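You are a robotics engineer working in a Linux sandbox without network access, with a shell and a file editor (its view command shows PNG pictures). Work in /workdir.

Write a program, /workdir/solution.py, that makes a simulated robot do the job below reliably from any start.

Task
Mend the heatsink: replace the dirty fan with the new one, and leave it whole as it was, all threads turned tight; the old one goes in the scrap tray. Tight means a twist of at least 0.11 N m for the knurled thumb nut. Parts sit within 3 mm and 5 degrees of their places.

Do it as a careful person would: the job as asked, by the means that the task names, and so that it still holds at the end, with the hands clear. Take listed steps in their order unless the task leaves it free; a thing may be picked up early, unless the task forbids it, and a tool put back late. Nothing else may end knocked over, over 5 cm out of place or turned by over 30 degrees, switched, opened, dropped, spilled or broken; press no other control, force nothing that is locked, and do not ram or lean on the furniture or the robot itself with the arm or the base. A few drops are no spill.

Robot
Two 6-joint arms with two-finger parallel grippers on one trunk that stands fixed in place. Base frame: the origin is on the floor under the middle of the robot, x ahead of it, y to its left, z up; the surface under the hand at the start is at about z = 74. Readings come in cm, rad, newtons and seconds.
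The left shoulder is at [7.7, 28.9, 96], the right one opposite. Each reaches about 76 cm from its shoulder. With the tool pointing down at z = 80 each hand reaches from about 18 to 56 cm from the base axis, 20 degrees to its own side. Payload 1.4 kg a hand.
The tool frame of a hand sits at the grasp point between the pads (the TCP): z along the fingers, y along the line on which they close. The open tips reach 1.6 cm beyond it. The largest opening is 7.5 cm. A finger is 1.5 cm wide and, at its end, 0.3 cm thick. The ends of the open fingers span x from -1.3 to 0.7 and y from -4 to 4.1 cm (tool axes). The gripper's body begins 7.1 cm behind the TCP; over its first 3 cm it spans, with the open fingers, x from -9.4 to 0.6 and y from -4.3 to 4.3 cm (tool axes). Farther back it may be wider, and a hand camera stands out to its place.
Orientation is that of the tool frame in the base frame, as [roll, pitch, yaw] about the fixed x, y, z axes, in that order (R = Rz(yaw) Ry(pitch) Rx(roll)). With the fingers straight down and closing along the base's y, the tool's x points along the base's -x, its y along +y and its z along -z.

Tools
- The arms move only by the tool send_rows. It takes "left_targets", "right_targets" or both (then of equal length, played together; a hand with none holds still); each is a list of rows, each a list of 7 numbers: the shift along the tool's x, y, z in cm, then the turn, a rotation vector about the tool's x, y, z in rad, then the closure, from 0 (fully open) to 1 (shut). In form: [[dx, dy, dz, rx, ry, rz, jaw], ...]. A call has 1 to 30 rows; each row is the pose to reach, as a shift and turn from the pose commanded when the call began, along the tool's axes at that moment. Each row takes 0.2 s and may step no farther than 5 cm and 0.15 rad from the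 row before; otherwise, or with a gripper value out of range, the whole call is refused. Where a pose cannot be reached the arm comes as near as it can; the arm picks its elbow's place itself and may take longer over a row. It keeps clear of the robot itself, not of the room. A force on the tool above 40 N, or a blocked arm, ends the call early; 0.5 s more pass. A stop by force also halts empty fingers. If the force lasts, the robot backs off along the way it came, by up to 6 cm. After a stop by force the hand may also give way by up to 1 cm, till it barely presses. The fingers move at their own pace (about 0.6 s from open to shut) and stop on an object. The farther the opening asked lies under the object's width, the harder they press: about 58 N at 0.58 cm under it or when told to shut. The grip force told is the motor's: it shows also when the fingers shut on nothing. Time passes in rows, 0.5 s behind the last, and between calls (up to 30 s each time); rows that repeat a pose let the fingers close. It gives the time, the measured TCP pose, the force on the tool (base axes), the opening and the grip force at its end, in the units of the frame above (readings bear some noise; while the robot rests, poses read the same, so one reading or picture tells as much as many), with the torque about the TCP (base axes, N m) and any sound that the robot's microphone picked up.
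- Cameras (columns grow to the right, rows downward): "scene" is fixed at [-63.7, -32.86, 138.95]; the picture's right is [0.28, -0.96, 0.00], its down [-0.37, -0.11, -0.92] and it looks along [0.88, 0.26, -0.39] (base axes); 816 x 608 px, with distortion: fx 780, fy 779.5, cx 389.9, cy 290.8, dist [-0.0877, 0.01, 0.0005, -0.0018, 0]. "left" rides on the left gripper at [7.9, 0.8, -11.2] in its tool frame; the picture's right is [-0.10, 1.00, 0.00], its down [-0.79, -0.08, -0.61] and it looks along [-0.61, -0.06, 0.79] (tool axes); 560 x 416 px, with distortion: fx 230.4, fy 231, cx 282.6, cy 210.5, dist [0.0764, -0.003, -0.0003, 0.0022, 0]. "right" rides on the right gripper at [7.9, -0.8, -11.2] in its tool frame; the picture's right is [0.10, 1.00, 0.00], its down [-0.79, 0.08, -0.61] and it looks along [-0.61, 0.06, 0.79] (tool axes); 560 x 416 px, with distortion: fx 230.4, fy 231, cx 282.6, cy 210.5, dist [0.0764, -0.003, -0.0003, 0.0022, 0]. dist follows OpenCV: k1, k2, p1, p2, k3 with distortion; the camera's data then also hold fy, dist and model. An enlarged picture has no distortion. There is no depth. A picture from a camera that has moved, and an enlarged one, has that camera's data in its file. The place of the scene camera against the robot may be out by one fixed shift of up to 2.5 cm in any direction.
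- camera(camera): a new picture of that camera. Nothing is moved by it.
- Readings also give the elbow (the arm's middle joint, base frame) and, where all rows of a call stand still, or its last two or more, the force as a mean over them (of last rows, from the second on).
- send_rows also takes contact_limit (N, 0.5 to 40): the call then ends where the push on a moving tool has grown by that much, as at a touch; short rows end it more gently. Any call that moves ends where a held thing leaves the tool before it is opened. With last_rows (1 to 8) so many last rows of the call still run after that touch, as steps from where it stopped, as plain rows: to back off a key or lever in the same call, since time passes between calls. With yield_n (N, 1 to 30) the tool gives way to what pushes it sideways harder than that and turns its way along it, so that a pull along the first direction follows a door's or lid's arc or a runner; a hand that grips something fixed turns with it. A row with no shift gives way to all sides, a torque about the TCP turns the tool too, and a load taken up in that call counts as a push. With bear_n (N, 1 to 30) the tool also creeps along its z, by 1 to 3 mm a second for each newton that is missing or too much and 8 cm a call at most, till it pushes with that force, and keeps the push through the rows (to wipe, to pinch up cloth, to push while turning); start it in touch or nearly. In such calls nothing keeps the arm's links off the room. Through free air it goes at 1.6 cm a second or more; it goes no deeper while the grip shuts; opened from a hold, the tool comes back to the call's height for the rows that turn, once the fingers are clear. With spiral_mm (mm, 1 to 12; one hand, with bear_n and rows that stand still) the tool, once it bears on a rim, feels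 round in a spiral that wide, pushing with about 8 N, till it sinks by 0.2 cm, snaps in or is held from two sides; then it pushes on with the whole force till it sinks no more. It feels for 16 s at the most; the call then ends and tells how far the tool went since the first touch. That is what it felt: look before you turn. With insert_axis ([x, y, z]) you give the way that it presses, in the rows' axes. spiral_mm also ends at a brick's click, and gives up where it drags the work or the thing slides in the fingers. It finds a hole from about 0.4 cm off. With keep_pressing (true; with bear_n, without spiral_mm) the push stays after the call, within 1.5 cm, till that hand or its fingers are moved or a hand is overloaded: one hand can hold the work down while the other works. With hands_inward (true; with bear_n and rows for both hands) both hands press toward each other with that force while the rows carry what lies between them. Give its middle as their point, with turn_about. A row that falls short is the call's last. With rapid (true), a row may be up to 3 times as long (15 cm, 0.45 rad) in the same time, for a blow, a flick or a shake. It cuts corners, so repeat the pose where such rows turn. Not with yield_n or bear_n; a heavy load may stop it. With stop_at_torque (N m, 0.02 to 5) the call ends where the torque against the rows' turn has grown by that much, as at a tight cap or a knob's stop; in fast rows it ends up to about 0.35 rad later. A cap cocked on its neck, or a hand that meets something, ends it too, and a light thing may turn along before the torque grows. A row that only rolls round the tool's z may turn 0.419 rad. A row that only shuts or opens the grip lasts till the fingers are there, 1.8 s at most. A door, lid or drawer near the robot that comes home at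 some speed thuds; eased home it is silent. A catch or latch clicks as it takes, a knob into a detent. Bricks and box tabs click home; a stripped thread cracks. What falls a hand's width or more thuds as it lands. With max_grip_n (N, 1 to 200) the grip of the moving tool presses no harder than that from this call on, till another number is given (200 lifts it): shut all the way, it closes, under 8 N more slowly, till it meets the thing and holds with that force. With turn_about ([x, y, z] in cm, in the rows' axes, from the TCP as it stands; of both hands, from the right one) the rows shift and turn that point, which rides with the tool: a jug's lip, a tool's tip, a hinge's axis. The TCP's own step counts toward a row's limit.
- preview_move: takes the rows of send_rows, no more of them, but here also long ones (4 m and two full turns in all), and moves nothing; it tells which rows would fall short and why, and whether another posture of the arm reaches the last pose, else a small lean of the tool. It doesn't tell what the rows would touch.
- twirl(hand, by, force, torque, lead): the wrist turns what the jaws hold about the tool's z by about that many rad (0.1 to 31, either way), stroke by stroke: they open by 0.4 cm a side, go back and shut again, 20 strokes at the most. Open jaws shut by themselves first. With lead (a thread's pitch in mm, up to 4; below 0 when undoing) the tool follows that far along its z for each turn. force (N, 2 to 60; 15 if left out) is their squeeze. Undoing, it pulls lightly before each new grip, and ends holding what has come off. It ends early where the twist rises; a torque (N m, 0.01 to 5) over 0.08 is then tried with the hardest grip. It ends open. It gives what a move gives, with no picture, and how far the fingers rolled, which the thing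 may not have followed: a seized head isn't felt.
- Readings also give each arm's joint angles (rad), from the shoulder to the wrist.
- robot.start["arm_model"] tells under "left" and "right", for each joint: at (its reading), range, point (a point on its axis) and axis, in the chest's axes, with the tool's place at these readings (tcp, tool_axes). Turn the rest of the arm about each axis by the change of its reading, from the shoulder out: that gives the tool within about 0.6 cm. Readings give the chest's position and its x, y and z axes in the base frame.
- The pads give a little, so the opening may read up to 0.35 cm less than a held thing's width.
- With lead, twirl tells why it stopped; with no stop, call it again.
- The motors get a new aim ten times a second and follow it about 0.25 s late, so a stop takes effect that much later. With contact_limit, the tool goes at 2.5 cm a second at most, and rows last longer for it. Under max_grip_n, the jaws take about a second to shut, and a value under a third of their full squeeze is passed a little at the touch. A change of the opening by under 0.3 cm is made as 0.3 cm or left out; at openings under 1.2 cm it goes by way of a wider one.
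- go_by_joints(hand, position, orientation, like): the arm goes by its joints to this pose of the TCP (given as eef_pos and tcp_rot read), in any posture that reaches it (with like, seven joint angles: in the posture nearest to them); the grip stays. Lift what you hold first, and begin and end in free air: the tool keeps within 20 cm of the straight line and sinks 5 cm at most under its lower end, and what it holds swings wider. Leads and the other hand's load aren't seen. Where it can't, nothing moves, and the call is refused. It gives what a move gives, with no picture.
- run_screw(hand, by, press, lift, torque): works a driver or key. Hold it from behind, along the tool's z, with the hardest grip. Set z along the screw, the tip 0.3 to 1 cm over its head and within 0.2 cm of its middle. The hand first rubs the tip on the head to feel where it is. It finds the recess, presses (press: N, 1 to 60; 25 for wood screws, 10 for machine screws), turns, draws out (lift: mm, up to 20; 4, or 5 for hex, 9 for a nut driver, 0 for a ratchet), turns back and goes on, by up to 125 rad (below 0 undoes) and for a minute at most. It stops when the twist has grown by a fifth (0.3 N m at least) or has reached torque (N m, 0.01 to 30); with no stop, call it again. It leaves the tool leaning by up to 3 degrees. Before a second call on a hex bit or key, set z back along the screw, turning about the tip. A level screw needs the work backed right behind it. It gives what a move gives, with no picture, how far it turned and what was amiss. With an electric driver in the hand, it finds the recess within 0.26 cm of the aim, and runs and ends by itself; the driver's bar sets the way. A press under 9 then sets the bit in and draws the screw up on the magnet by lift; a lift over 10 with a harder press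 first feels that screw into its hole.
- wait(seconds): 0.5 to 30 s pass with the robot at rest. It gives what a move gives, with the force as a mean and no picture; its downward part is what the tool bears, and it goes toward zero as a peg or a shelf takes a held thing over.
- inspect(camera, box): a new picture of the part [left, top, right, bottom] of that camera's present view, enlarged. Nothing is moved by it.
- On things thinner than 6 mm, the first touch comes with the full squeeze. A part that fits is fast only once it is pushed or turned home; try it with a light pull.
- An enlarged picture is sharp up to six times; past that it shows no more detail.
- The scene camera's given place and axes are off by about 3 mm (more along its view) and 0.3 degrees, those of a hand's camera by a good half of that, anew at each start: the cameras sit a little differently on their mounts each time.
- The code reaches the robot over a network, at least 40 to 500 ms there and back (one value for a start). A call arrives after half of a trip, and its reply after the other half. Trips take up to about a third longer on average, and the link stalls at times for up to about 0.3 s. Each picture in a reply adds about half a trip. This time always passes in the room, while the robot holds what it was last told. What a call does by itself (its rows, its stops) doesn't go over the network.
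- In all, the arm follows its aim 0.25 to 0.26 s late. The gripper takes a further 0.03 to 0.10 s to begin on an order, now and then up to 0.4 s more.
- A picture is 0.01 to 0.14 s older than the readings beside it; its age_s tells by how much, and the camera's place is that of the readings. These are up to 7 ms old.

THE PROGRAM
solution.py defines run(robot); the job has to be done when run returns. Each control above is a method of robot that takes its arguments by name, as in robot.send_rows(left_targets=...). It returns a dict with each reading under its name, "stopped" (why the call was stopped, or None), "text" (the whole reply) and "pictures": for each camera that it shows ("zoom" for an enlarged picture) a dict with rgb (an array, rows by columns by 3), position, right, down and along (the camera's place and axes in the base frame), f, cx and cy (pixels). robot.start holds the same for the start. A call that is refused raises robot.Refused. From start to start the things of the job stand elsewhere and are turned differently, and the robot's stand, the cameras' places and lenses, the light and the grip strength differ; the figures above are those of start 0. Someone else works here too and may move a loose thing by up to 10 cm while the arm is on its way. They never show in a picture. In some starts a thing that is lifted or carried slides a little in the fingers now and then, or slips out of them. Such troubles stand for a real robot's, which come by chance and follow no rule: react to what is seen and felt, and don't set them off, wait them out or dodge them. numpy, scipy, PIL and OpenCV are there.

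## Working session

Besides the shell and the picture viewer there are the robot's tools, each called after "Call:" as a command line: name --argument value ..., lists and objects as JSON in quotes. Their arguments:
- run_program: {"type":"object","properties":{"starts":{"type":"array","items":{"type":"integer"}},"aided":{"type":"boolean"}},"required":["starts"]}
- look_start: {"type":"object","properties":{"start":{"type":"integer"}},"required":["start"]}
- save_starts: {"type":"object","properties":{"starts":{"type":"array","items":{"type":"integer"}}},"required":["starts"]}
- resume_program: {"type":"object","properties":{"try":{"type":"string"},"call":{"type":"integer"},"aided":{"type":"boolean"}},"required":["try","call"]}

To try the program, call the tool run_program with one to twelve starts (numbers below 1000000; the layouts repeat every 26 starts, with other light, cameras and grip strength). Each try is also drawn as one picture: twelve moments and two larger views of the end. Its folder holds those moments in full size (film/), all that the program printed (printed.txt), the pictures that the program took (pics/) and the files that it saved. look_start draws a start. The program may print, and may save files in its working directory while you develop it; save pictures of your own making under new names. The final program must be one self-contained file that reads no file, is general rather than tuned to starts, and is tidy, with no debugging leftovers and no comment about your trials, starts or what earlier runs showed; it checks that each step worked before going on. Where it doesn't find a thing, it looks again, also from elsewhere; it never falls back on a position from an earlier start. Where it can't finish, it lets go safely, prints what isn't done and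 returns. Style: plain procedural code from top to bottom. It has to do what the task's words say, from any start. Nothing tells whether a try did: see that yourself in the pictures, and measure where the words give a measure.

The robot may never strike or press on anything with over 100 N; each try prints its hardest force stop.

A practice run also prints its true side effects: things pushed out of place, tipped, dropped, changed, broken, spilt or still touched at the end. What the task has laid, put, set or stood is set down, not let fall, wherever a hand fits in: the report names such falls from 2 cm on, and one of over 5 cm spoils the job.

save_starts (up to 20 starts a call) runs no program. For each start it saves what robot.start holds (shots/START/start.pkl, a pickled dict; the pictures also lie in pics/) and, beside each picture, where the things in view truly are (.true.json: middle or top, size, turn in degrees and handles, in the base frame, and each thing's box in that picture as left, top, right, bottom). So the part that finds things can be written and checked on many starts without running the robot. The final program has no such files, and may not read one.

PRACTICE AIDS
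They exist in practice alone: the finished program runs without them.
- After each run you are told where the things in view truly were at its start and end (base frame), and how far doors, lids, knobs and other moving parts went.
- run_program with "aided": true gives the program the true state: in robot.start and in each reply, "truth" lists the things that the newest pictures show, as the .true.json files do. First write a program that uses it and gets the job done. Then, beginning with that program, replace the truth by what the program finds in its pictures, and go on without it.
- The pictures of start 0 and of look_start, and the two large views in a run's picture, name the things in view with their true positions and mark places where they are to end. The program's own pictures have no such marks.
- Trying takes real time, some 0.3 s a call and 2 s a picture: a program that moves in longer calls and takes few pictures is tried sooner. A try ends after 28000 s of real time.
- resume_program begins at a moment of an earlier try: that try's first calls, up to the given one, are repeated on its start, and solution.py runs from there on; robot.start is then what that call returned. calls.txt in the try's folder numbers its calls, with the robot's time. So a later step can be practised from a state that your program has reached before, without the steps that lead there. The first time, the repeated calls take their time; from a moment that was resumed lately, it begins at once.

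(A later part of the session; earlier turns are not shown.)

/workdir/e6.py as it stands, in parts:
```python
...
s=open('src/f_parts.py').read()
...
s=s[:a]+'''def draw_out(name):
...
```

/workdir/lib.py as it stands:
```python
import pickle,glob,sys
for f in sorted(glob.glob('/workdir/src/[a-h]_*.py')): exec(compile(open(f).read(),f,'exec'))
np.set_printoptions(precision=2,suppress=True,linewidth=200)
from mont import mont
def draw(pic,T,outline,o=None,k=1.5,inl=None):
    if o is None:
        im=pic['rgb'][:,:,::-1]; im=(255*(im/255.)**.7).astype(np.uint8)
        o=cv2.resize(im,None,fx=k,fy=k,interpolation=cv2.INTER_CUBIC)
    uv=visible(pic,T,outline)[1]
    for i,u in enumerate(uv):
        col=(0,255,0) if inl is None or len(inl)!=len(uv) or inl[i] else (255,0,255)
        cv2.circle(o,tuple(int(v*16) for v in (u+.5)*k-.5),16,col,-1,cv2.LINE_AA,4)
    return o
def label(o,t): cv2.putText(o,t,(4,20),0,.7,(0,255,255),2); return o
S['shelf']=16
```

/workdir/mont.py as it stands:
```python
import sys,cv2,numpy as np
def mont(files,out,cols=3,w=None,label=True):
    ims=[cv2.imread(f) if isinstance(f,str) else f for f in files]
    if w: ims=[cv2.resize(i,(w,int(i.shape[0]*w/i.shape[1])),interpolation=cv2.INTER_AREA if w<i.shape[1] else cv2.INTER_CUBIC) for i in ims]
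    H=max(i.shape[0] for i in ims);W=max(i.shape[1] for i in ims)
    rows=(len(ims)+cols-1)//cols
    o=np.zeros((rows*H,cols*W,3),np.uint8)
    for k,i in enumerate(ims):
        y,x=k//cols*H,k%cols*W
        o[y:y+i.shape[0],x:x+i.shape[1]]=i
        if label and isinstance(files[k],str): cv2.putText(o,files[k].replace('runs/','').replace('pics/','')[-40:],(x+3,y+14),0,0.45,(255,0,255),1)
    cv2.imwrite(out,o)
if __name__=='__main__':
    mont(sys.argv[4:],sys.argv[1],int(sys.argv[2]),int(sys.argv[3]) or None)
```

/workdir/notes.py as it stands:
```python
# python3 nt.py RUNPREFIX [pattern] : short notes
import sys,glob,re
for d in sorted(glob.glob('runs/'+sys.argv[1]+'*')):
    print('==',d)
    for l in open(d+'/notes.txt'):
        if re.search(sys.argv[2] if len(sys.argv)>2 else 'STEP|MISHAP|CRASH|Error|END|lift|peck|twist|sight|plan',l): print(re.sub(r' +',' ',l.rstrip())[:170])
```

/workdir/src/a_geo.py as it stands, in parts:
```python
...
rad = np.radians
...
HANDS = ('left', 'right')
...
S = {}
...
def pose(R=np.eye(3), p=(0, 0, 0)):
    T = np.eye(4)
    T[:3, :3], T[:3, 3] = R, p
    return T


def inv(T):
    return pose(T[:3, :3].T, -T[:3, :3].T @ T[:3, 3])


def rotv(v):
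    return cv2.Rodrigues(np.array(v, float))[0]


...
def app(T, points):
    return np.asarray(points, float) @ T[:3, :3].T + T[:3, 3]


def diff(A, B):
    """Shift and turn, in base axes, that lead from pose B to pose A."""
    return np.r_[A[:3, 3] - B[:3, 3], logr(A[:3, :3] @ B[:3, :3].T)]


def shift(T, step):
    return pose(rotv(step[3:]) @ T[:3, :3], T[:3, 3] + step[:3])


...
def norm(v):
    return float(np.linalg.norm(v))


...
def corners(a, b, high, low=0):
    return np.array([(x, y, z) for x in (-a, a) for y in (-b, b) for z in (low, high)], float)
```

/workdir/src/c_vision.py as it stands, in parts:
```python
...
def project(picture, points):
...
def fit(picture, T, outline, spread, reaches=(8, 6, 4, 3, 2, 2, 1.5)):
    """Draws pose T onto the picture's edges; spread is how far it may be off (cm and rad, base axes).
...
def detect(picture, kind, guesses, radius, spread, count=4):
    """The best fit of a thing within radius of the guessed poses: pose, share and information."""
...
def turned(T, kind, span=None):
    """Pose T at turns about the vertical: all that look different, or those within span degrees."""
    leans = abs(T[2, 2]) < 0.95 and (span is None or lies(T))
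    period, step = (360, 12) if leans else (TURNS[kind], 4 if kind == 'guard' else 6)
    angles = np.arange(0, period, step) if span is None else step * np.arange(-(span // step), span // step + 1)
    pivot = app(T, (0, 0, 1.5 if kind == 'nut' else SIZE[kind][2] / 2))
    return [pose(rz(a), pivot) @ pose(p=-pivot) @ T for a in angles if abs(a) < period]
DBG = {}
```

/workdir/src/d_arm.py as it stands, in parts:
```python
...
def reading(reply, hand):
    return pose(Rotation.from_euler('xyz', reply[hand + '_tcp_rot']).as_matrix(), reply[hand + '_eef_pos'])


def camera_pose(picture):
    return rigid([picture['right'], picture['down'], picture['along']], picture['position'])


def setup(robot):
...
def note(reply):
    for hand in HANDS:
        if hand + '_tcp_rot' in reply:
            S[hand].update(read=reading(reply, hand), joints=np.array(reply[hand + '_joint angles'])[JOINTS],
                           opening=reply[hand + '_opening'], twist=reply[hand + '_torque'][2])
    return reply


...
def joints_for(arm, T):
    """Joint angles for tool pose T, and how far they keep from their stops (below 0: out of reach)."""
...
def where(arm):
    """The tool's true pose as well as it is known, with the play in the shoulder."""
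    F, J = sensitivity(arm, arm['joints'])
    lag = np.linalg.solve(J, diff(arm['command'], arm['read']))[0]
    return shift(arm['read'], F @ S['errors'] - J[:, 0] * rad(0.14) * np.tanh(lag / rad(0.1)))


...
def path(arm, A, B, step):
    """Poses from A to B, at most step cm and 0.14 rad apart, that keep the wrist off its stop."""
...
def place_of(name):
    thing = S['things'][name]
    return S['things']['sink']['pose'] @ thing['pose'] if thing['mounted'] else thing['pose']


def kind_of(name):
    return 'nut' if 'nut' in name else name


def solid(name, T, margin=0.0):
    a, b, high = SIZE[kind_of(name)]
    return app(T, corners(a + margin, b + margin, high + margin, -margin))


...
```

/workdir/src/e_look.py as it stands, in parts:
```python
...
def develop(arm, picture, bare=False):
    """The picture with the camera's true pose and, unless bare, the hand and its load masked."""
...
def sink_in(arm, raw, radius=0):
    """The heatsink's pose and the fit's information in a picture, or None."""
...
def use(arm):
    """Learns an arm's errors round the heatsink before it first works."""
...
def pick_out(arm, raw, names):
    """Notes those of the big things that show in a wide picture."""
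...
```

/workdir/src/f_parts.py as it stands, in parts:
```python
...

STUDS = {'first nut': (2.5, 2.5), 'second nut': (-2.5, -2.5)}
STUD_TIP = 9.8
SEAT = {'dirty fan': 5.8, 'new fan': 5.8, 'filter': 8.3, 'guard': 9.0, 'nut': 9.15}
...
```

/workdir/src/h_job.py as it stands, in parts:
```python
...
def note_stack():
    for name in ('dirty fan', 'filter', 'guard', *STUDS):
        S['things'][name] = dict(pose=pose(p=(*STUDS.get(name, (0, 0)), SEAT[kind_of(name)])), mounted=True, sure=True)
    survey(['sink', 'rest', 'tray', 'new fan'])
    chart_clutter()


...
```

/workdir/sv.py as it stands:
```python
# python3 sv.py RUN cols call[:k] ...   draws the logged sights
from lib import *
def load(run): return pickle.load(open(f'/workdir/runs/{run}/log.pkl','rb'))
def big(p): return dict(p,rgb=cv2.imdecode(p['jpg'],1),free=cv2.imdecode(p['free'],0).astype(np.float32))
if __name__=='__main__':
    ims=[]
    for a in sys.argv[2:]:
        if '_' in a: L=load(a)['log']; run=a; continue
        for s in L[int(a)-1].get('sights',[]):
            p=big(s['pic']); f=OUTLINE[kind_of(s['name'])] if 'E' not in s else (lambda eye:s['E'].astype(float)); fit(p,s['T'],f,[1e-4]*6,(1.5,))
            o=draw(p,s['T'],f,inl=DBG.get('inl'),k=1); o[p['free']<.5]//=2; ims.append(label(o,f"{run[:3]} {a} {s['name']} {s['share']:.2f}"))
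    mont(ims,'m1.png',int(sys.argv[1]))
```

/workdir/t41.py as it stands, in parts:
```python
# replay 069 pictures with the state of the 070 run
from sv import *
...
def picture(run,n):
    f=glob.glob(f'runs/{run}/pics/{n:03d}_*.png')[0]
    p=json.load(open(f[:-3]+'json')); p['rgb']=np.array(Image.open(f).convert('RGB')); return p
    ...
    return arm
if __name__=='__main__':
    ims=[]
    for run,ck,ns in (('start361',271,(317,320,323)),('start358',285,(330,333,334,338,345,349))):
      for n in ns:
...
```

View /workdir/m1.png

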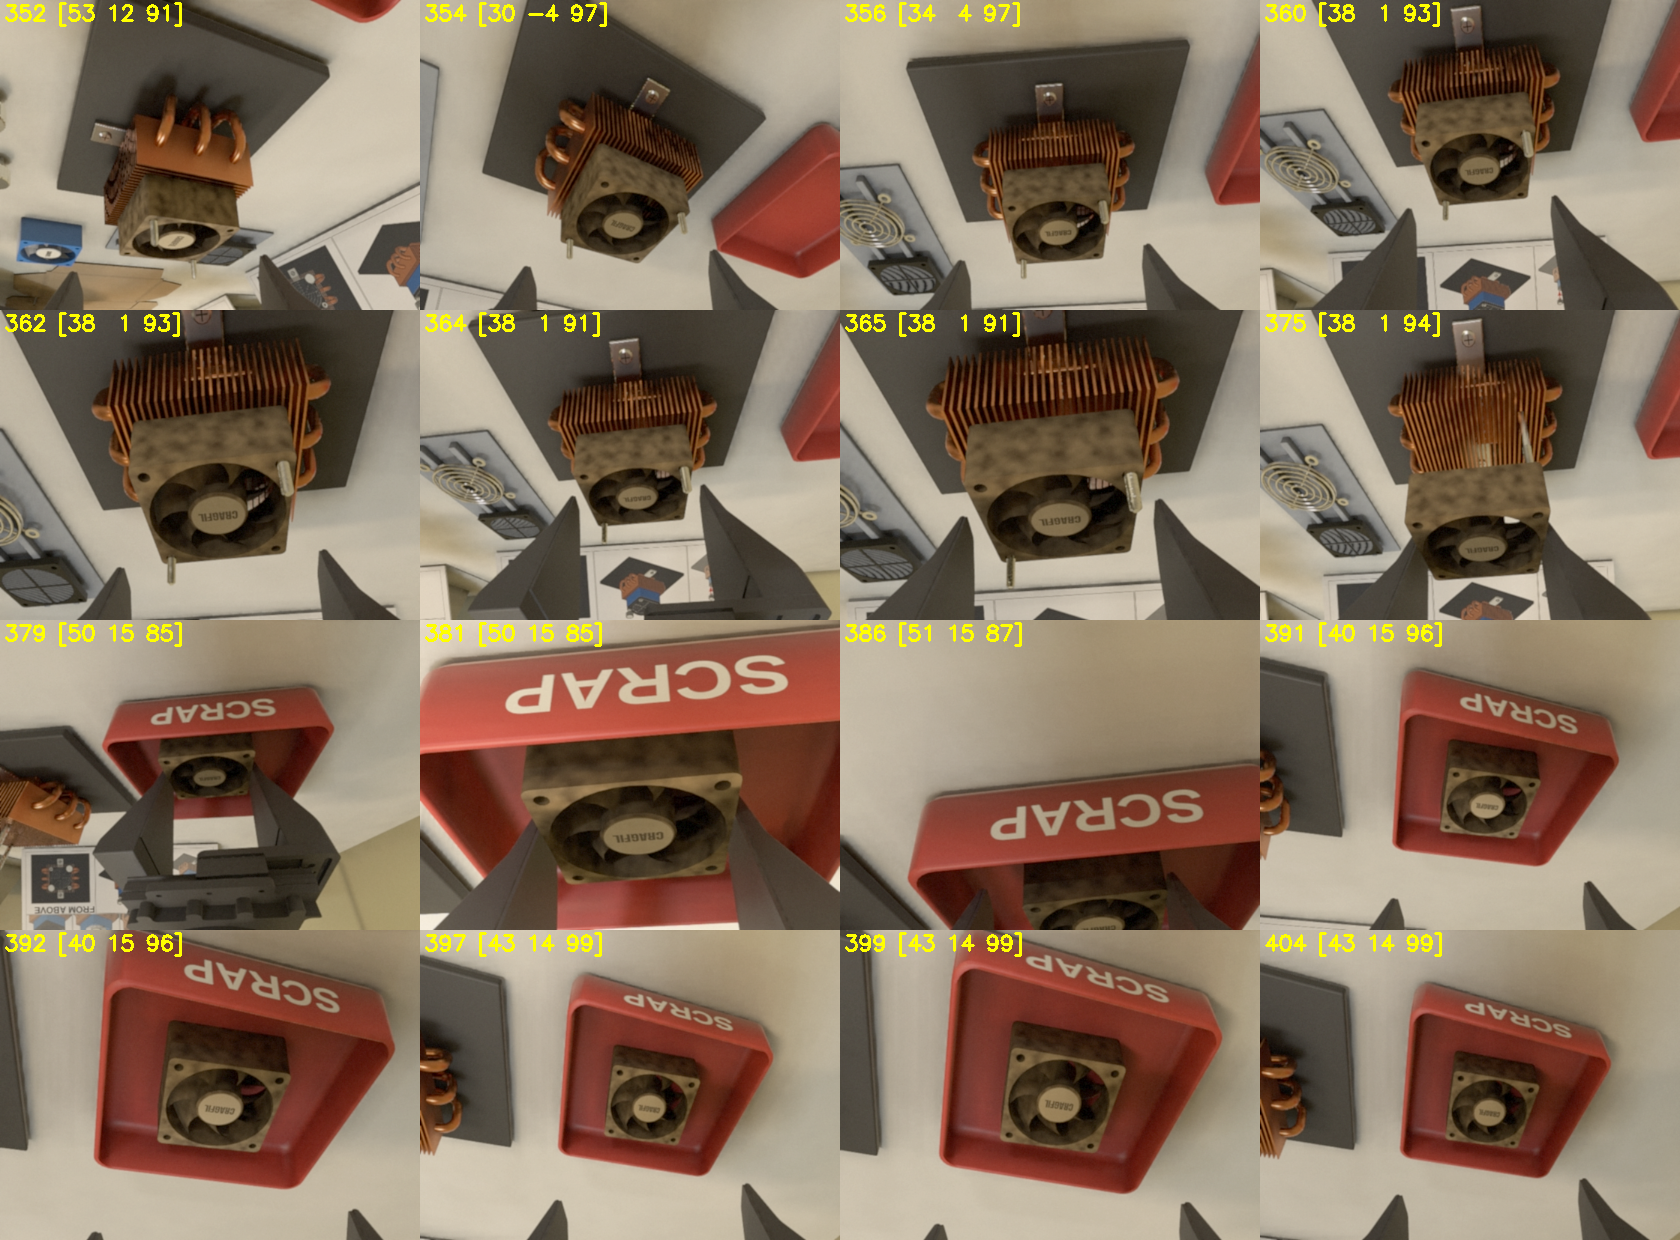

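```bash
cd /workdir && cat > t43.py <<'E'
# replays the survey and training of a final-build run from its pictures
from t41 import *
class Fake:
    class Refused(Exception): pass
    def __init__(s,run,like):
        s.start=load(like)['start']; s.run=run
        s.pics=sorted(int(f.split('/')[-1][:3]) for f in glob.glob(f'runs/{run}/pics/*.png'))[3:]
        s.want={}
    def reply(s,hand,T):
        q=joints_for(S[hand],T)[0]
        return {hand+'_tcp_rot':Rotation.from_matrix(T[:3,:3]).as_euler('xyz'),hand+'_eef_pos':T[:3,3],hand+'_joint angles':np.insert(q,2,0),hand+'_opening':7.49,hand+'_torque':[0,0,0],'stopped':None}
    def send_rows(s,left_targets=None,right_targets=None,**k):
        hand='left' if left_targets else 'right'; row=(left_targets or right_targets)[-1]
        T=S[hand]['command']@pose(rotv(row[3:6]),row[:3])
        R=camera_pose(picture(s.run,s.pics[0]))@inv(S[hand]['given'])
        return s.reply(hand,R if norm(diff(R,T)*[1,1,1,9,9,9])<3 else T)
    def go_by_joints(s,**k): return {}
    def wait(s,**k): return {}
    def camera(s,camera):
        p=picture(s.run,s.pics.pop(0)); p.update({k:v for k,v in S[camera]['lens'].items() if k in('dist','fy')}); return {'pictures':{camera:p}}
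    def inspect(s,camera,box): return {'pictures':{'zoom':picture(s.run,s.pics.pop(0))}}
_learn=learn
def learn(arm,*a):
    _learn(arm,*a); m,x=DBG['learn']; print('learn',arm['name'],m*[10,10,10,57,57,57],round(x,1),DBG['sink'],DBG['stack'],'sink',place_of('sink')[:3,3])
def replay(run,like):
    S.clear(); setup(Fake(run,like)); note_stack(); use(S['right'])
    for n in ('first nut','second nut','guard','filter'): S['things'][n]['mounted']=False
def at(hand,raw):
    arm=S[hand]; arm['read']=camera_pose(raw)@inv(arm['given']); arm['command']=arm['read']; arm['joints']=joints_for(arm,arm['read'])[0]; arm['opening']=7.5
    return arm
if __name__=='__main__':
    ims=[]
    for run,ns in (('start361',(317,320,323)),('start358',(345,349))):
      replay('069_'+run,'070_'+run)
      pickle.dump({k:v for k,v in S.items() if k not in('robot','picture')},open(f'st_{run}.pkl','wb'))
      for n in ns:
        raw=picture('069_'+run,n); arm=at('left',raw)
        p=develop(arm,raw); sink=place_of('sink'); spread=np.array([1,1,1,.03,.03,.05])
        a=fit(p,sink,sink_outline,spread); b=detect(p,'sink',turned(sink,'sink',18),4,2*spread)
        r=sink_in(arm,raw,4)
        print(run,n,'fit',a[1],diff(a[0],sink)*[10,10,10,57,57,57],'det',b[1],diff(b[0],sink)*[10,10,10,57,57,57],r is not None,DBG['sink'],DBG['stack'])
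        ims.append(label(draw(p,sink,stack_outline,k=1),str(n)))
    mont(ims,'m1.png',3)
E
python3 t43.py
```

```text
start361 317 fit 0.6601307189542484 [-6.85 -0.8  11.74 -0.2   1.31 -0.59] det 0.8888888888888888 [-6.32 -6.54  4.57 -0.35 -0.33 -0.06] True 0.6601307189542484 0.9323076923076923
start361 320 fit 0.33116883116883117 [ 10.68  -7.39 -19.01   1.89  -1.39   0.53] det 0.869281045751634 [-6.23 -6.99  5.54  0.49 -1.18 -0.07] True 0.869281045751634 0.9323076923076923
start361 323 fit 0.35064935064935066 [ 4.29 -5.32 -9.3   0.94 -0.06  0.44] det 0.8758169934640523 [-6.22 -7.03  5.5   0.51 -1.22 -0.06] True 0.8758169934640523 0.9384615384615385
start358 345 fit 0.2716049382716049 [ 0.44  0.43  0.18 -0.03 -0.04  0.46] det 0.5900621118012422 [ 28.44 -15.46 -23.35  -8.63   0.63  -1.58] False 0.5900621118012422 0.33630952380952384
start358 349 fit 0.2716049382716049 [ 0.66  0.65  0.27 -0.03 -0.04  0.49] det 0.89937106918239 [  3.46 -11.81  23.79  -1.59  -0.18   0.04] True 0.89937106918239 0.851963746223565
```

```bash
cd /workdir && python3 - <<'E'
s=open('t43.py').read()
s=s.replace("def replay(run,like):","import lib; lib.learn=learn\n_si=sink_in\ndef _s(arm,raw,*a):\n    r=_si(arm,raw,*a); SEEN.append((develop(arm,raw),r[0] if r else place_of('sink'),r is not None,DBG['sink'],DBG['stack']))\n    if r is None: print('no sight',arm['name'],DBG['sink'],DBG['stack'])\n    return r\nSEEN=[]; lib.sink_in=_s\ndef replay(run,like):")
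s=s.replace("    mont(ims,'m1.png',3)","    mont([label(draw(p,T,stack_outline,k=1),f'{ok} {a:.2f} {b:.2f}') for p,T,ok,a,b in SEEN[:3]+SEEN[10:13]],'m1.png',3)")
open('t43.py','w').write(s)
E
python3 t43.py
```

```text
learn left [-0.07  0.    4.28 -2.1   2.93 -0.1 ] 3.6 0.9849624060150376 0.5824175824175825 sink [ 47.11 -14.64  74.  ]
learn left [-0.81  4.94 -1.03 -0.02  0.19  0.11] 2.2 1.0 0.6173913043478261 sink [ 46.55 -14.55  74.  ]
learn left [-1.31  3.42 -2.36  0.35 -0.33  0.02] 4.2 0.9791666666666666 0.8539325842696629 sink [ 46.23 -14.55  74.  ]
learn right [-3.64 -4.71  3.32 -0.09 -0.61 -0.08] 0.3 1.0 0.8046647230320699 sink [ 45.77 -14.93  74.  ]
learn right [-2.14 -0.41 -1.79  0.08  0.34 -0.07] 0.8 1.0 0.7938144329896907 sink [ 45.46 -15.17  74.  ]
learn right [-0.98 -1.64 -0.68  0.08  0.14  0.03] 1.8 1.0 0.80859375 sink [ 45.34 -15.32  74.  ]
learn right [-0.88  0.25 -0.21 -0.08 -0.3   0.17] 3.5 1.0 0.883495145631068 sink [ 45.17 -15.42  74.  ]
learn right [-1.3  -1.14  0.13 -0.1  -0.1   0.07] 1.9 1.0 0.8480392156862745 sink [ 45.06 -15.48  74.  ]
learn right [-0.58  2.37  0.22  0.06 -0.1   0.21] 4.2 1.0 0.8192771084337349 sink [ 45.03 -15.44  74.  ]
learn right [-0.37 -1.17 -0.18 -0.19 -0.18 -0.2 ] 2.7 0.9739130434782609 0.8257372654155496 sink [ 44.98 -15.4   74.  ]
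start361 317 fit 0.6601307189542484 [-6.85 -0.8  11.74 -0.2   1.31 -0.59] det 0.8888888888888888 [-6.32 -6.54  4.57 -0.35 -0.33 -0.06] True 0.6601307189542484 0.9323076923076923
start361 320 fit 0.33116883116883117 [ 10.68  -7.39 -19.01   1.89  -1.39   0.53] det 0.869281045751634 [-6.23 -6.99  5.54  0.49 -1.18 -0.07] True 0.869281045751634 0.9323076923076923
start361 323 fit 0.35064935064935066 [ 4.29 -5.32 -9.3   0.94 -0.06  0.44] det 0.8758169934640523 [-6.22 -7.03  5.5   0.51 -1.22 -0.06] True 0.8758169934640523 0.9384615384615385
learn left [ -0.22  -0.63 -19.93   4.11   1.52  -0.22] 3.6 1.0 0.5555555555555556 sink [44.87 -9.78 74.  ]
learn left [ 3.22  4.15  3.35 -1.95  2.94  0.61] 128.5 1.0 0.47714285714285715 sink [ 43.04 -11.29  74.  ]
learn left [-3.37  0.76  5.02 -1.86  1.49  0.6 ] 41.1 1.0 0.8307692307692308 sink [ 42.61 -10.79  74.  ]
learn right [33.13 19.57 -0.61  0.54 -0.41  1.29] 3.5 1.0 0.5249266862170088 sink [44.3  -9.41 74.  ]
learn right [ 0.79 -4.66  2.51 -1.94 -0.36 -0.14] 19.1 1.0 0.6656626506024096 sink [45.13 -9.05 74.  ]
learn right [-1.9   1.92 -0.54  0.01  0.25  0.44] 2.6 1.0 0.6431718061674009 sink [45.19 -8.97 74.  ]
learn right [-0.58  0.4   2.9  -0.11 -0.33  0.33] 7.1 0.9925925925925926 0.8272251308900523 sink [45.19 -9.09 74.  ]
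learn right [-0.96 -1.    0.34  0.03  0.15  0.06] 1.6 1.0 0.8141809290953546 sink [45.18 -9.09 74.  ]
learn right [-0.8  -0.52  0.44 -0.1  -0.08  0.2 ] 1.7 1.0 0.7480314960629921 sink [45.15 -9.13 74.  ]
learn right [-0.05 -0.75  0.14 -0.37 -0.06 -0.1 ] 3.5 1.0 0.7324675324675325 sink [45.06 -9.08 74.  ]
start358 345 fit 0.2716049382716049 [ 0.44  0.43  0.18 -0.03 -0.04  0.46] det 0.5900621118012422 [ 28.44 -15.46 -23.35  -8.63   0.63  -1.58] False 0.5900621118012422 0.33630952380952384
start358 349 fit 0.2716049382716049 [ 0.66  0.65  0.27 -0.03 -0.04  0.49] det 0.89937106918239 [  3.46 -11.81  23.79  -1.59  -0.18   0.04] True 0.89937106918239 0.851963746223565
```

View /workdir/m1.png

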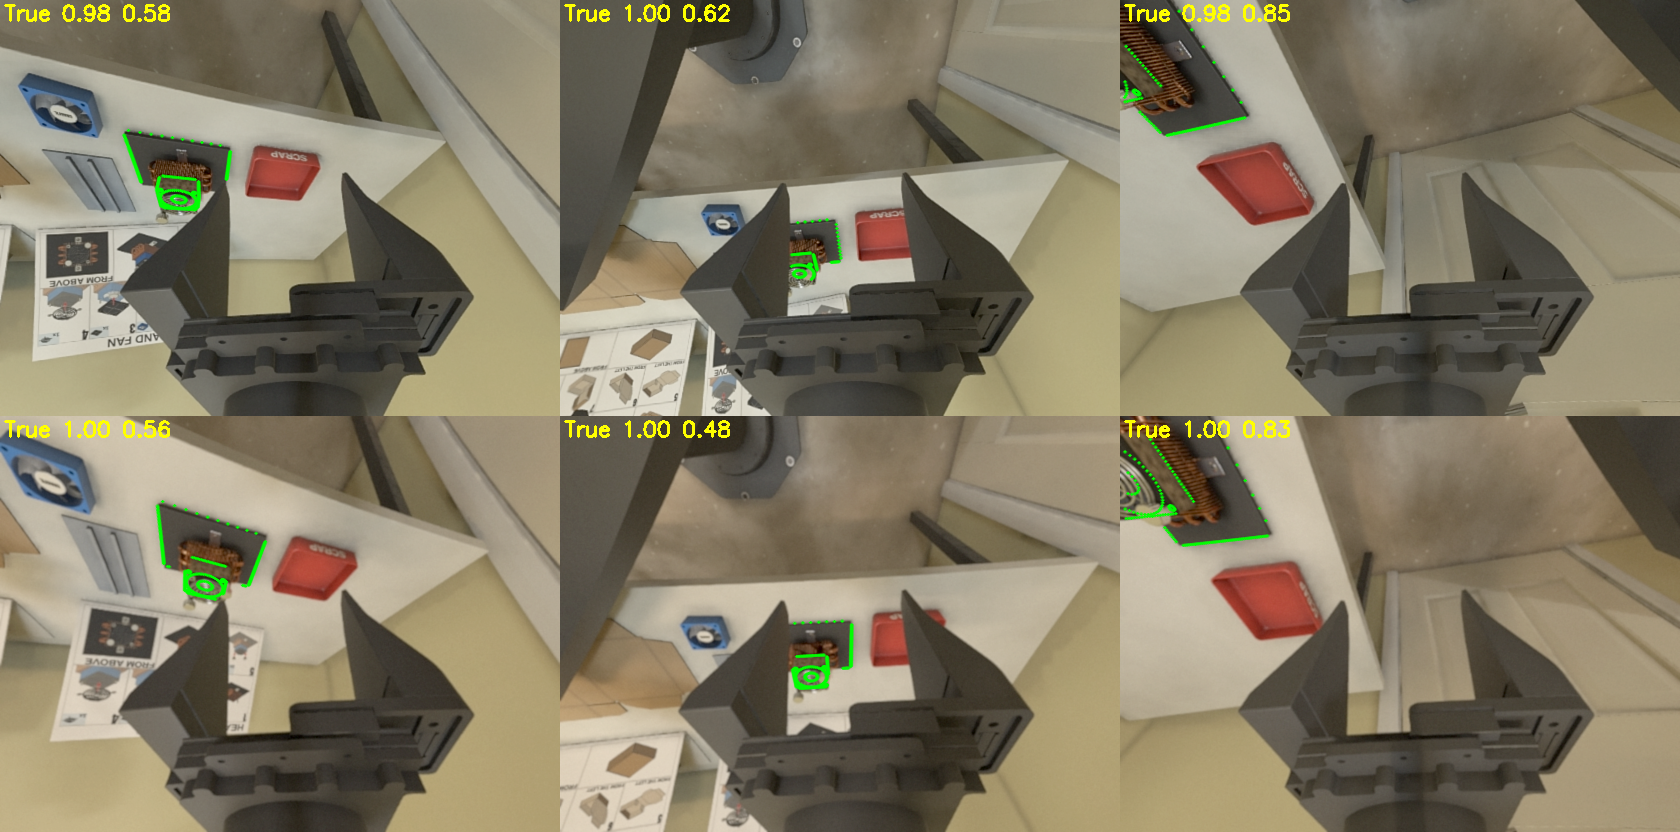

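```bash
cd /workdir && cat > t44.py <<'E'
from t41 import *
import time
def at(hand,raw):
    arm=S[hand]; arm['read']=camera_pose(raw)@inv(arm['given']); arm['command']=arm['read']; arm['joints']=joints_for(arm,arm['read'])[0]; arm['opening']=7.5
    return arm
rng=np.random.default_rng(0)
for run,ns in (('start361',(320,)),('start358',(349,))):
    S.update(pickle.load(open(f'st_{run}.pkl','rb')))
    for n in ns:
        raw=picture('069_'+run,n); arm=at('left',raw)
        true=sink_in(arm,raw,4)[0]
        # the crop that this state would ask for
        sink=place_of('sink'); uv=project(dict(arm['lens'],camera=where(arm)@arm['mount']),np.vstack([solid('sink',sink,1.0),app(sink,corners(3.3,3.3,11.8))]))
        k=raw['f']/arm['lens']['f']
        print('asked',uv.min(0),uv.max(0),'got',arm['lens']['cx']-raw['cx']/k,arm['lens']['cy']-raw['cy']/k,arm['lens']['cx']+(560-raw['cx'])/k,arm['lens']['cy']+(414-raw['cy'])/k)
        for mag in (0.5,1,1.5,2):
            res=[];t=time.time()
            for i in range(20):
                d=rng.normal(size=6)*mag*np.array([.8,.8,.8,rad(1.2),rad(1.2),rad(1)])
                S['things']['sink']['pose']=shift(true,d)
                r=sink_in(arm,raw,4)
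                e=None if r is None else norm(diff(r[0],true)*[1,1,1,9,9,9])
                res.append('-' if r is None else '.' if e<.15 else 'X')
                if res[-1]!='.' and mag<1.6: print('   ',res[-1],d*[1,1,1,57,57,57],round(DBG['sink'],2),round(DBG['stack'],2),e)
            print(run,n,mag,''.join(res),round((time.time()-t)/20,2))
E
python3 t44.py
```

```text
asked [169.53  -0.27] [382.78 216.  ] got 139.24823151125403 11.678135048231525 398.54083601286175 203.3694533762058
start361 320 0.5 .................... 0.17
start361 320 1 .................... 0.28
    - [-0.26 -0.64 -3.52  0.21 -1.92 -1.5 ] 0.73 0.37 None
    - [ 2.03  0.75 -1.83  3.63 -0.71 -1.31] 0.57 0.35 None
start361 320 1.5 .......-..........-. 0.32
start361 320 2 ..................-. 0.39
asked [172.65   9.9 ] [381.16 201.66] got 153.50598290598293 21.19128205128203 398.565811965812 202.3605128205128
start358 349 0.5 .................... 0.15
start358 349 1 .................... 0.29
    - [-1.42 -1.27 -2.06  2.18  0.91 -2.86] 0.59 0.35 None
    - [ 0.2  -0.54  2.54 -0.55  0.02 -0.29] 0.56 0.31 None
start358 349 1.5 ...-...-............ 0.34
start358 349 2 .-...............-.. 0.34
```

```bash
cd /workdir && cat > t45.py <<'E'
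# replays the survey of logged runs; measures the first close look of either arm
from t41 import *
import lib,os
def calls(run):
    D=load(run); L=D['log']
    fs=sorted(glob.glob(f'runs/{run}/pics/*.png'),key=lambda f:int(f.split('/')[-1].split('_')[0]))[3:]
    idx=[i for i,l in enumerate(L) if l.get('name') in('camera','inspect')]
    return D,L,dict(zip(idx,fs))
def pic(f):
    p=json.load(open(f[:-3]+'json')); p['rgb']=np.array(Image.open(f).convert('RGB')); return p
def prepare(run):
    D,L,P=calls(run); cks=sorted(int(f.split('ck')[-1][:-4]) for f in glob.glob(f'runs/{run}/ck*.pkl'))
    ck=pickle.load(open(f'runs/{run}/ck{cks[1]}.pkl','rb'))
    far=[i for i in P if i<cks[1] and L[i]['name']=='camera']
    near={}
    for i in P:
        h=L[i]['kw']['camera']
        if i>=cks[1] and h not in near and L[i].get('sights') and L[i]['sights'][0]['name']=='sink': near[h]=i
    def item(i):
        r={}
        for l in L[:i+1]: r.update(l['r'])
        return L[i]['kw']['camera'],r,L[i]['cmd'],pic(P[i]),L[i].get('sights')
    return D['start'],{h:ck[h]['mount'] for h in HANDS},[item(i) for i in far],[item(i) for i in near.values()]
class R: pass
def play(data,rng=None):
    start,mounts,far,near=data; S.clear(); r=R(); r.start=start; setup(r)
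    for name in ('dirty fan','filter','guard',*STUDS): S['things'][name]=dict(pose=pose(p=(*STUDS.get(name,(0,0)),SEAT[kind_of(name)])),mounted=True,sure=True)
    for h in HANDS: S[h]['mount']=mounts[h]
    sur=[]
    for h,r,cmd,raw,_ in far:
        note(r); arm=S[h]; arm['command']=cmd[h]
        if 'sink' not in S['things']:
            pick_out(arm,raw,['sink']); S['doubt'][-3:,-3:]+=9*np.eye(3)
        s='sink' in S['things'] and sink_in(arm,raw,8)
        if s: LEARN(arm,*s); sur.append(int(DBG['learn'][1]))
    out=[]
    for h,r,cmd,raw,sights in near:
        note(r); arm=S[h]; arm['command']=cmd[h]
        s=sights[0]; rel=inv(s['pic']['camera'])@s['T']   # heatsink in the camera's frame
        seen=develop(arm,raw)['camera']@rel
        d=diff(seen,place_of('sink')); out.append((norm(d[:2]),abs(d[2]),norm(d[3:])*57))
    return out,sur
def floor(a,b):
    def f(arm,seen,info):
        C=0.5*np.linalg.inv(info+1e-3*np.eye(6))+np.diag([a,a,a,rad(b),rad(b),rad(b)/2])**2
        learn(arm,seen,0.5*np.linalg.inv(C))
    return f
if __name__=='__main__':
    runs=[d.split('/')[1] for p in sys.argv[1:] for d in sorted(glob.glob(f'runs/{p}*')) if os.path.exists(d+'/log.pkl')]
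    variants={'old':learn,'.1,1':floor(.1,1),'.2,2':floor(.2,2),'.3,4':floor(.3,4)}
    res={k:[] for k in variants}
    for run in runs:
        data=prepare(run); line=run
        for k,LEARN in variants.items():
            out,sur=play(data); res[k]+=out; line+=f' | {k} '+' '.join('%.1f/%.1f/%.1f'%o for o in out)+f' s{max(sur)}'
        print(line,flush=True)
    for k,v in res.items(): v=np.array(v); print(k,len(v),'rms',np.sqrt((v**2).mean(0)),'max',v.max(0))
E
(timeout 560 python3 t45.py 068 070 > o0.txt 2>&1 & timeout 560 python3 t45.py 059 048 > o1.txt 2>&1; wait); cat o0.txt o1.txt
```

```text
068_start342 | old 0.3/0.4/0.5 0.4/0.2/0.8 s9 | .1,1 0.2/0.3/0.3 0.3/0.6/0.7 s3 | .2,2 0.2/0.2/0.4 0.3/0.7/0.9 s2 | .3,4 0.1/0.1/0.5 0.3/0.8/1.1 s1
068_start343 | old 0.7/1.3/1.1 0.5/0.6/0.7 s10 | .1,1 0.6/0.9/0.9 0.5/0.6/0.3 s5 | .2,2 0.4/0.5/0.9 0.6/0.7/0.4 s5 | .3,4 0.3/0.3/1.2 0.7/0.6/0.7 s3
068_start344 | old 0.1/0.4/0.4 0.3/0.3/0.4 s12 | .1,1 0.1/0.1/0.5 0.3/0.4/0.3 s5 | .2,2 0.2/0.1/0.6 0.2/0.4/0.4 s4 | .3,4 0.2/0.2/0.7 0.3/0.4/0.9 s2
068_start345 | old 0.2/0.2/0.2 0.4/0.6/1.1 s12 | .1,1 0.2/0.3/0.5 0.3/0.5/0.7 s5 | .2,2 0.2/0.2/0.5 0.3/0.5/0.8 s3 | .3,4 0.3/0.2/0.5 0.4/0.5/1.4 s2
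068_start346 | old 0.2/0.3/0.5 0.2/0.2/0.5 s45 | .1,1 0.2/0.3/0.5 0.3/0.5/0.6 s3 | .2,2 0.2/0.3/0.6 0.2/0.3/0.5 s2 | .3,4 0.2/0.3/0.8 0.3/0.3/0.4 s1
068_start347 | old 0.3/0.4/0.6 0.3/0.5/0.8 s11 | .1,1 0.1/0.2/0.7 0.3/0.1/0.7 s2 | .2,2 0.0/0.1/0.9 0.4/0.3/0.8 s1 | .3,4 0.1/0.0/1.3 0.5/0.5/0.9 s0
068_start348 | old 0.3/0.8/0.8 0.5/0.6/1.1 s18 | .1,1 0.2/0.6/0.5 0.3/0.4/1.1 s4 | .2,2 0.2/0.6/0.4 0.2/0.0/1.4 s1 | .3,4 0.2/0.7/0.8 0.1/0.2/1.7 s1
068_start349 | old 0.2/0.1/0.3 0.4/0.6/0.9 s4 | .1,1 0.2/0.2/0.2 0.4/0.7/0.4 s3 | .2,2 0.3/0.5/0.4 0.6/1.3/1.1 s2 | .3,4 0.2/0.5/0.4 0.7/1.3/1.3 s1
068_start350 | old 0.1/0.2/0.4 0.3/0.1/0.2 s11 | .1,1 0.2/0.2/0.4 0.3/0.3/0.3 s5 | .2,2 0.3/0.1/0.5 0.4/0.6/0.8 s3 | .3,4 0.4/0.1/0.6 0.5/0.8/1.4 s3
068_start351 | old 0.3/0.5/0.4 0.2/0.1/0.6 s13 | .1,1 0.1/0.2/0.1 0.2/0.2/0.7 s3 | .2,2 0.3/0.0/0.2 0.2/0.5/0.9 s2 | .3,4 0.5/0.0/0.3 0.3/0.4/1.2 s1
070_start358 | old 0.5/1.1/0.7 0.2/0.0/0.3 s46 | .1,1 0.2/0.5/0.1 0.2/0.0/0.7 s3 | .2,2 0.3/0.4/0.4 0.2/0.0/1.2 s1 | .3,4 0.4/0.3/0.7 0.2/0.1/1.7 s1
070_start361 | old 0.1/0.0/0.3 0.9/0.2/0.3 s8 | .1,1 0.1/0.1/0.2 0.8/0.9/0.9 s3 | .2,2 0.2/0.1/0.3 0.9/0.9/1.2 s1 | .3,4 0.3/0.1/0.4 0.9/1.5/1.8 s6
old 24 rms [0.37 0.51 0.65] max [0.88 1.26 1.12]
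.1,1 24 rms [0.33 0.46 0.58] max [0.82 0.94 1.08]
.2,2 24 rms [0.35 0.49 0.75] max [0.85 1.29 1.35]
.3,4 24 rms [0.39 0.56 1.04] max [0.85 1.48 1.76]
059_start332 | old 0.1/0.1/0.3 0.4/0.6/0.9 s15 | .1,1 0.1/0.1/0.3 0.4/0.8/0.8 s2 | .2,2 0.3/0.0/0.4 0.4/0.6/0.7 s1 | .3,4 0.4/0.0/0.6 0.4/0.6/1.1 s0
059_start333 | old 0.1/0.0/0.4 0.4/0.7/0.4 s10 | .1,1 0.1/0.2/0.5 0.4/0.5/0.9 s3 | .2,2 0.1/0.2/0.5 0.4/0.2/1.2 s2 | .3,4 0.1/0.2/0.6 0.5/0.1/1.8 s1
059_start334 | old 0.1/0.1/0.6 s4 | .1,1 0.1/0.2/0.9 s1 | .2,2 0.1/0.3/1.3 s1 | .3,4 0.1/0.4/1.8 s1
059_start335 | old 0.1/0.3/0.5 0.5/0.3/0.2 s16 | .1,1 0.1/0.1/0.4 0.5/0.2/0.4 s6 | .2,2 0.2/0.1/0.4 0.5/0.1/1.0 s4 | .3,4 0.3/0.1/0.4 0.5/0.3/1.7 s2
059_start336 | old 0.1/0.2/0.2 0.6/1.1/1.0 s19 | .1,1 0.1/0.0/0.2 0.5/0.9/0.5 s2 | .2,2 0.1/0.1/0.7 0.6/2.1/0.8 s14 | .3,4 0.1/0.2/1.0 0.6/2.2/1.1 s11
059_start337 | old 0.5/0.3/0.9 0.1/0.2/0.2 s24 | .1,1 0.6/0.3/0.9 0.2/0.3/0.4 s3 | .2,2 0.7/0.2/1.1 0.2/0.4/0.7 s1 | .3,4 0.8/0.3/1.3 0.2/0.4/1.2 s0
059_start338 | old 0.3/0.2/0.3 0.3/0.7/0.5 s5 | .1,1 0.4/0.3/0.5 0.3/0.4/0.6 s1 | .2,2 0.4/0.3/0.5 0.4/0.2/0.9 s1 | .3,4 0.5/0.3/0.8 0.6/0.2/1.4 s1
059_start339 | old 0.3/0.4/0.4 0.6/0.7/1.1 s10 | .1,1 0.1/0.2/0.6 0.6/0.7/1.0 s3 | .2,2 0.1/0.1/1.0 0.5/0.5/0.9 s1 | .3,4 0.4/0.1/1.6 0.6/0.5/0.9 s1
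059_start340 | old 0.1/0.1/0.1 0.1/0.4/0.4 s6 | .1,1 0.1/0.2/0.1 0.4/0.6/0.3 s2 | .2,2 0.3/0.5/0.5 0.6/0.9/0.5 s2 | .3,4 0.4/0.7/1.1 0.7/1.1/0.8 s1
059_start341 | old 0.0/0.1/0.3 0.3/0.7/0.9 s18 | .1,1 0.1/0.1/0.5 0.3/0.4/0.9 s1 | .2,2 0.1/0.0/0.6 0.4/0.4/1.0 s1 | .3,4 0.1/0.0/0.7 0.4/0.5/1.3 s0
Traceback (most recent call last):
  File "/workdir/t45.py", line 55, in <module>
    out,sur=play(data); res[k]+=out; line+=f' | {k} '+' '.join('%.1f/%.1f/%.1f'%o for o in out)+f' s{max(sur)}'
                                                                                                     ~~~^^^^^
ValueError: max() iterable argument is empty
```

```bash
cd /workdir && for p in 048 059 068 069 070; do echo "== $p"; cat runs/${p}_*/printed.txt | grep -E "Trying|Giving" | sed -E 's/row [0-9]+ \((left|right) hand\)/row/; s/(first|second) nut/nut/' | cut -c1-90 | sort | uniq -c | sort -rn; done; python3 notes.py 068 'grasp|close well' | awk '{printf "%s | ",$0} /==/{print ""}' | cut -c1-700; python3 notes.py 070 'grasp|close well'| awk '{printf "%s | ",$0} /==/{print ""}'
```

```text
== 048
      2 Trying again: the fingers did not close well on the filter
      2 Trying again: stopped in row: the held thing left the tool; the commanded pose is now the 
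      1 Trying again: the nut is not where it was
      1 Trying again: the nut has not taken the thread
      1 Trying again: the fingers did not close well on the guard
      1 Trying again: the dirty fan is nowhere to be seen
      1 Giving up: the dirty fan is nowhere to be seen. Not done: scrap the dirty fan, mount the n
== 059
      8 Trying again: the nut cannot be stood up
      4 Trying again: the fingers did not close well on the filter
      2 Trying again: the new fan is not where it was
      1 Trying again: the tray is not where it was
      1 Trying again: the nut is not where it was
      1 Trying again: the new fan is nowhere to be seen
      1 Trying again: stopped in row: the held thing left the tool; the commanded pose is now the 
      1 Giving up: the nut cannot be stood up. Not done: tighten the first nut, tighten the second
      1 Giving up: the new fan is nowhere to be seen. Not done: mount the new fan, mount the filte
== 068
      5 Trying again: stopped in row: the held thing left the tool; the commanded pose is now the 
      3 Trying again: the nut is not where it was
      3 Trying again: the nut has not taken the thread
      2 Trying again: left hand out of reach, approached as far as the arm can
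      1 Trying again: the heatsink has moved
      1 Trying again: the fingers did not close well on the nut
      1 Trying again: the fingers did not close well on the guard
== 069
     10 Trying again: the heatsink is not where it was
      7 Trying again: no arm can take the dirty fan there
      5 Trying again: the fingers did not close well on the guard
      5 Trying again: the fingers did not close well on the filter
      4 Trying again: stopped in row: the held thing left the tool; the commanded pose is now the 
      1 Trying again: the nut has not taken the thread
      1 Trying again: the filter does not go onto the studs
      1 Trying again: the dirty fan is not where it was
      1 Giving up: the heatsink is not where it was. Not done: scrap the dirty fan, mount the new 
      1 Giving up: no arm can take the dirty fan there. Not done: scrap the dirty fan, mount the n
== 070
      1 Trying again: the rest is not where it was
== runs/068_start342 | 
[247] grasp [-0.11 -0.46 0.8 ] | [271] grasp [-0.31 -0.97 -1.25] | [305] grasp [ 0.11 -0.16 -0.03] | [328] grasp [-1.61 1.2 -0.05] | [359] grasp [-1.68 -1.03 -1. ] | [432] grasp [-0.04 1.19 -0.77] | [525] grasp [-0.97 0.04 0.02] | [709] grasp [-2.8 1.09 -1. ] | [734] grasp [0.44 1.08 1.13] | [753] grasp [0.04 1.45 1.28] | [772] grasp [-1.38 -0.49 -1.75] | == runs/068_start343 | 
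[253] grasp [2.51 0.02 1.3 ] | [275] grasp [ 0.87 -0.13 -0.59] | [299] grasp [-0.37 -0.18 0.17] | [324] grasp [-0.54 -0.65 -0.16] | [360] grasp [-1.84 1.56 -0.65] | [391] grasp [-0.78 -0.11 -0.2 ] | [443] grasp [ 0.13 -0.97 -1.29] | [481] grasp [-0.04 -0.1 -0.56] | [498] grasp [ 0.5 -0.32 -0.61] | [515] grasp [ 0.24 -0.24 1.91] | [556] grasp [ 0.23 -1.52 0.74] | [754] grasp [-0.68 -0.51 0.49] | == runs/068_start344 | 
[265] grasp [-0.65 -0.35 -0.45] | [289] grasp [ 0.12 -0.58 -1.41] | [315] grasp [-1.35 -1.31 -1.77] | [340] grasp [ 0.06 -0.84 0.39] | [367] grasp [-1.38 1.92 -0.46] | [397] grasp [-0.6 -1.18 -0.59] | [455] grasp [-1.54 -0.41 -1.78] | [592] grasp [ 0.02 1.43 -2.05] | == runs/068_start345 | 
[249] grasp [ 0.67 0.58 -1.77] | [273] grasp [ 0.64 0.8 -0.36] | [303] grasp [-0.37 0.37 0.35] | [328] grasp [-0.05 -0.08 -0.96] | [408] grasp [-0.17 0.13 -0.39] | [437] grasp [-0.18 -0.63 -0.13] | [515] grasp [-0.15 -0.56 -1.24] | [682] grasp [-0.75 1.56 0.67] | == runs/068_start346 | 
[254] grasp [-0.72 0.94 -0.72] | [276] grasp [-0.24 -0.45 -0.7 ] | [302] grasp [-0.08 0.56 -0.61] | [327] grasp [-1.3 -0.46 -0.08] | [361] grasp [-0.99 0.28 -1.61] | [415] grasp [-0.5 -0.32 -0.74] | [443] grasp [ 1.65 -1.9 -0.1 ] | [602] grasp [-0.69 0.34 -1.19] | == runs/068_start347 | 
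[243] grasp [ 0.51 -0.31 -1.64] | [267] grasp [ 0.74 -0.18 -0.05] | [304] grasp [-0.98 -0.26 -3.71] | [329] grasp [-0.1 1.07 0.96] | [370] grasp [-2.04 0.45 -0.13] | [400] grasp [-0.76 -0.31 0.42] | [431] grasp [ 0.75 -0.47 0.31] | [598] grasp [1.38 0.76 0.87] | [617] grasp [1.37 2.72 2.6 ] | [617] MISHAP the fingers did not close well on the second nut @ put_on_nut start_nut fetch | [642] grasp [0.53 1.51 0.08] | [662] grasp [-0.03 1.09 0.75] | [678] grasp [-0.27 -0.08 1.89] | == runs/068_start348 | 
[308] grasp [ 0.54 -1.12 -0.66] | [347] grasp [-1.93 1.17 -1.33] | [373] grasp [-1.4 -0.5 0.18] | [395] grasp [-1.41 -0.16 0.87] | [436] grasp [-2.04 0.78 -0.54] | [474] grasp [-1.77 -0.49 1.18] | [524] grasp [2.01 1.54 0.58] | [691] grasp [-1.31 -0.06 -0.04] | == runs/068_start349 | 
[261] grasp [-0.35 -0.17 -2.78] | [261] MISHAP the fingers did not close well on the guard @ set_aside lay fetch | [276] grasp [-0.72 1.69 1.16] | [299] grasp [0.03 0.75 0.67] | [336] grasp [ 1.12 -0.06 -3.63] | [363] grasp [-0.48 -0.59 -0.36] | [420] grasp [-0.05 -1.55 -0.93] | [475] grasp [-1.4 1.65 -1.23] | [532] grasp [ 0.99 -1.17 -2.42] | [710] grasp [ 0.32 0.06 -1.26] | == runs/068_start350 | 
[245] grasp [ 0.53 -0.79 -0.8 ] | [269] grasp [-0.22 -0. -0.24] | [300] grasp [-0.79 -0.26 -0.09] | [341] grasp [ 1.51 0.66 -1.69] | [372] grasp [ 1.09 0.06 -0.58] | [404] grasp [-0.22 0.78 -1.07] | [438] grasp [ 0.83 -0.05 -0.91] | [590] grasp [-1.46 1.08 -0.6 ] | == runs/068_start351 | 
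[248] grasp [ 0.06 -0.78 -1.75] | [269] grasp [-0.5 -0.15 0.37] | [302] grasp [-0.52 0.01 0.54] | [325] grasp [-0.34 -0.48 -0.06] | [356] grasp [-0.8 1.01 -0.64] | [388] grasp [0.4 0.33 0.5 ] | [418] grasp [ 0.06 -1.79 0.41] | [556] grasp [-0.51 -0.85 -0.46] | 
== runs/070_start358 | 
[243] grasp [0.31 0.93 1.36] | [267] grasp [ 0. 1.4 -0.33] | [308] grasp [ 0.37 -0.05 2.26] | [331] grasp [-1.17 -0.56 -1.1 ] | [362] grasp [ 0.11 0.55 -1.36] | [396] grasp [-0.22 1.23 -1.56] | [427] grasp [ 0.46 -1.46 -1.38] | [567] grasp [ 0.84 -0.47 -0.36] | == runs/070_start361 | 
[239] grasp [ 0.36 -1.34 -0.91] | [261] grasp [ 0.17 -0.9 0.24] | [296] grasp [-0.19 1.12 -2.89] | [319] grasp [-1.28 0.17 0.7 ] | [349] grasp [-1.11 -1.02 -0.31] | [376] grasp [-1.38 -0.73 0.59] | [456] grasp [ 0.05 -1.86 -3.05] | [592] grasp [-1.03 -0.9 -0.37] | 
```

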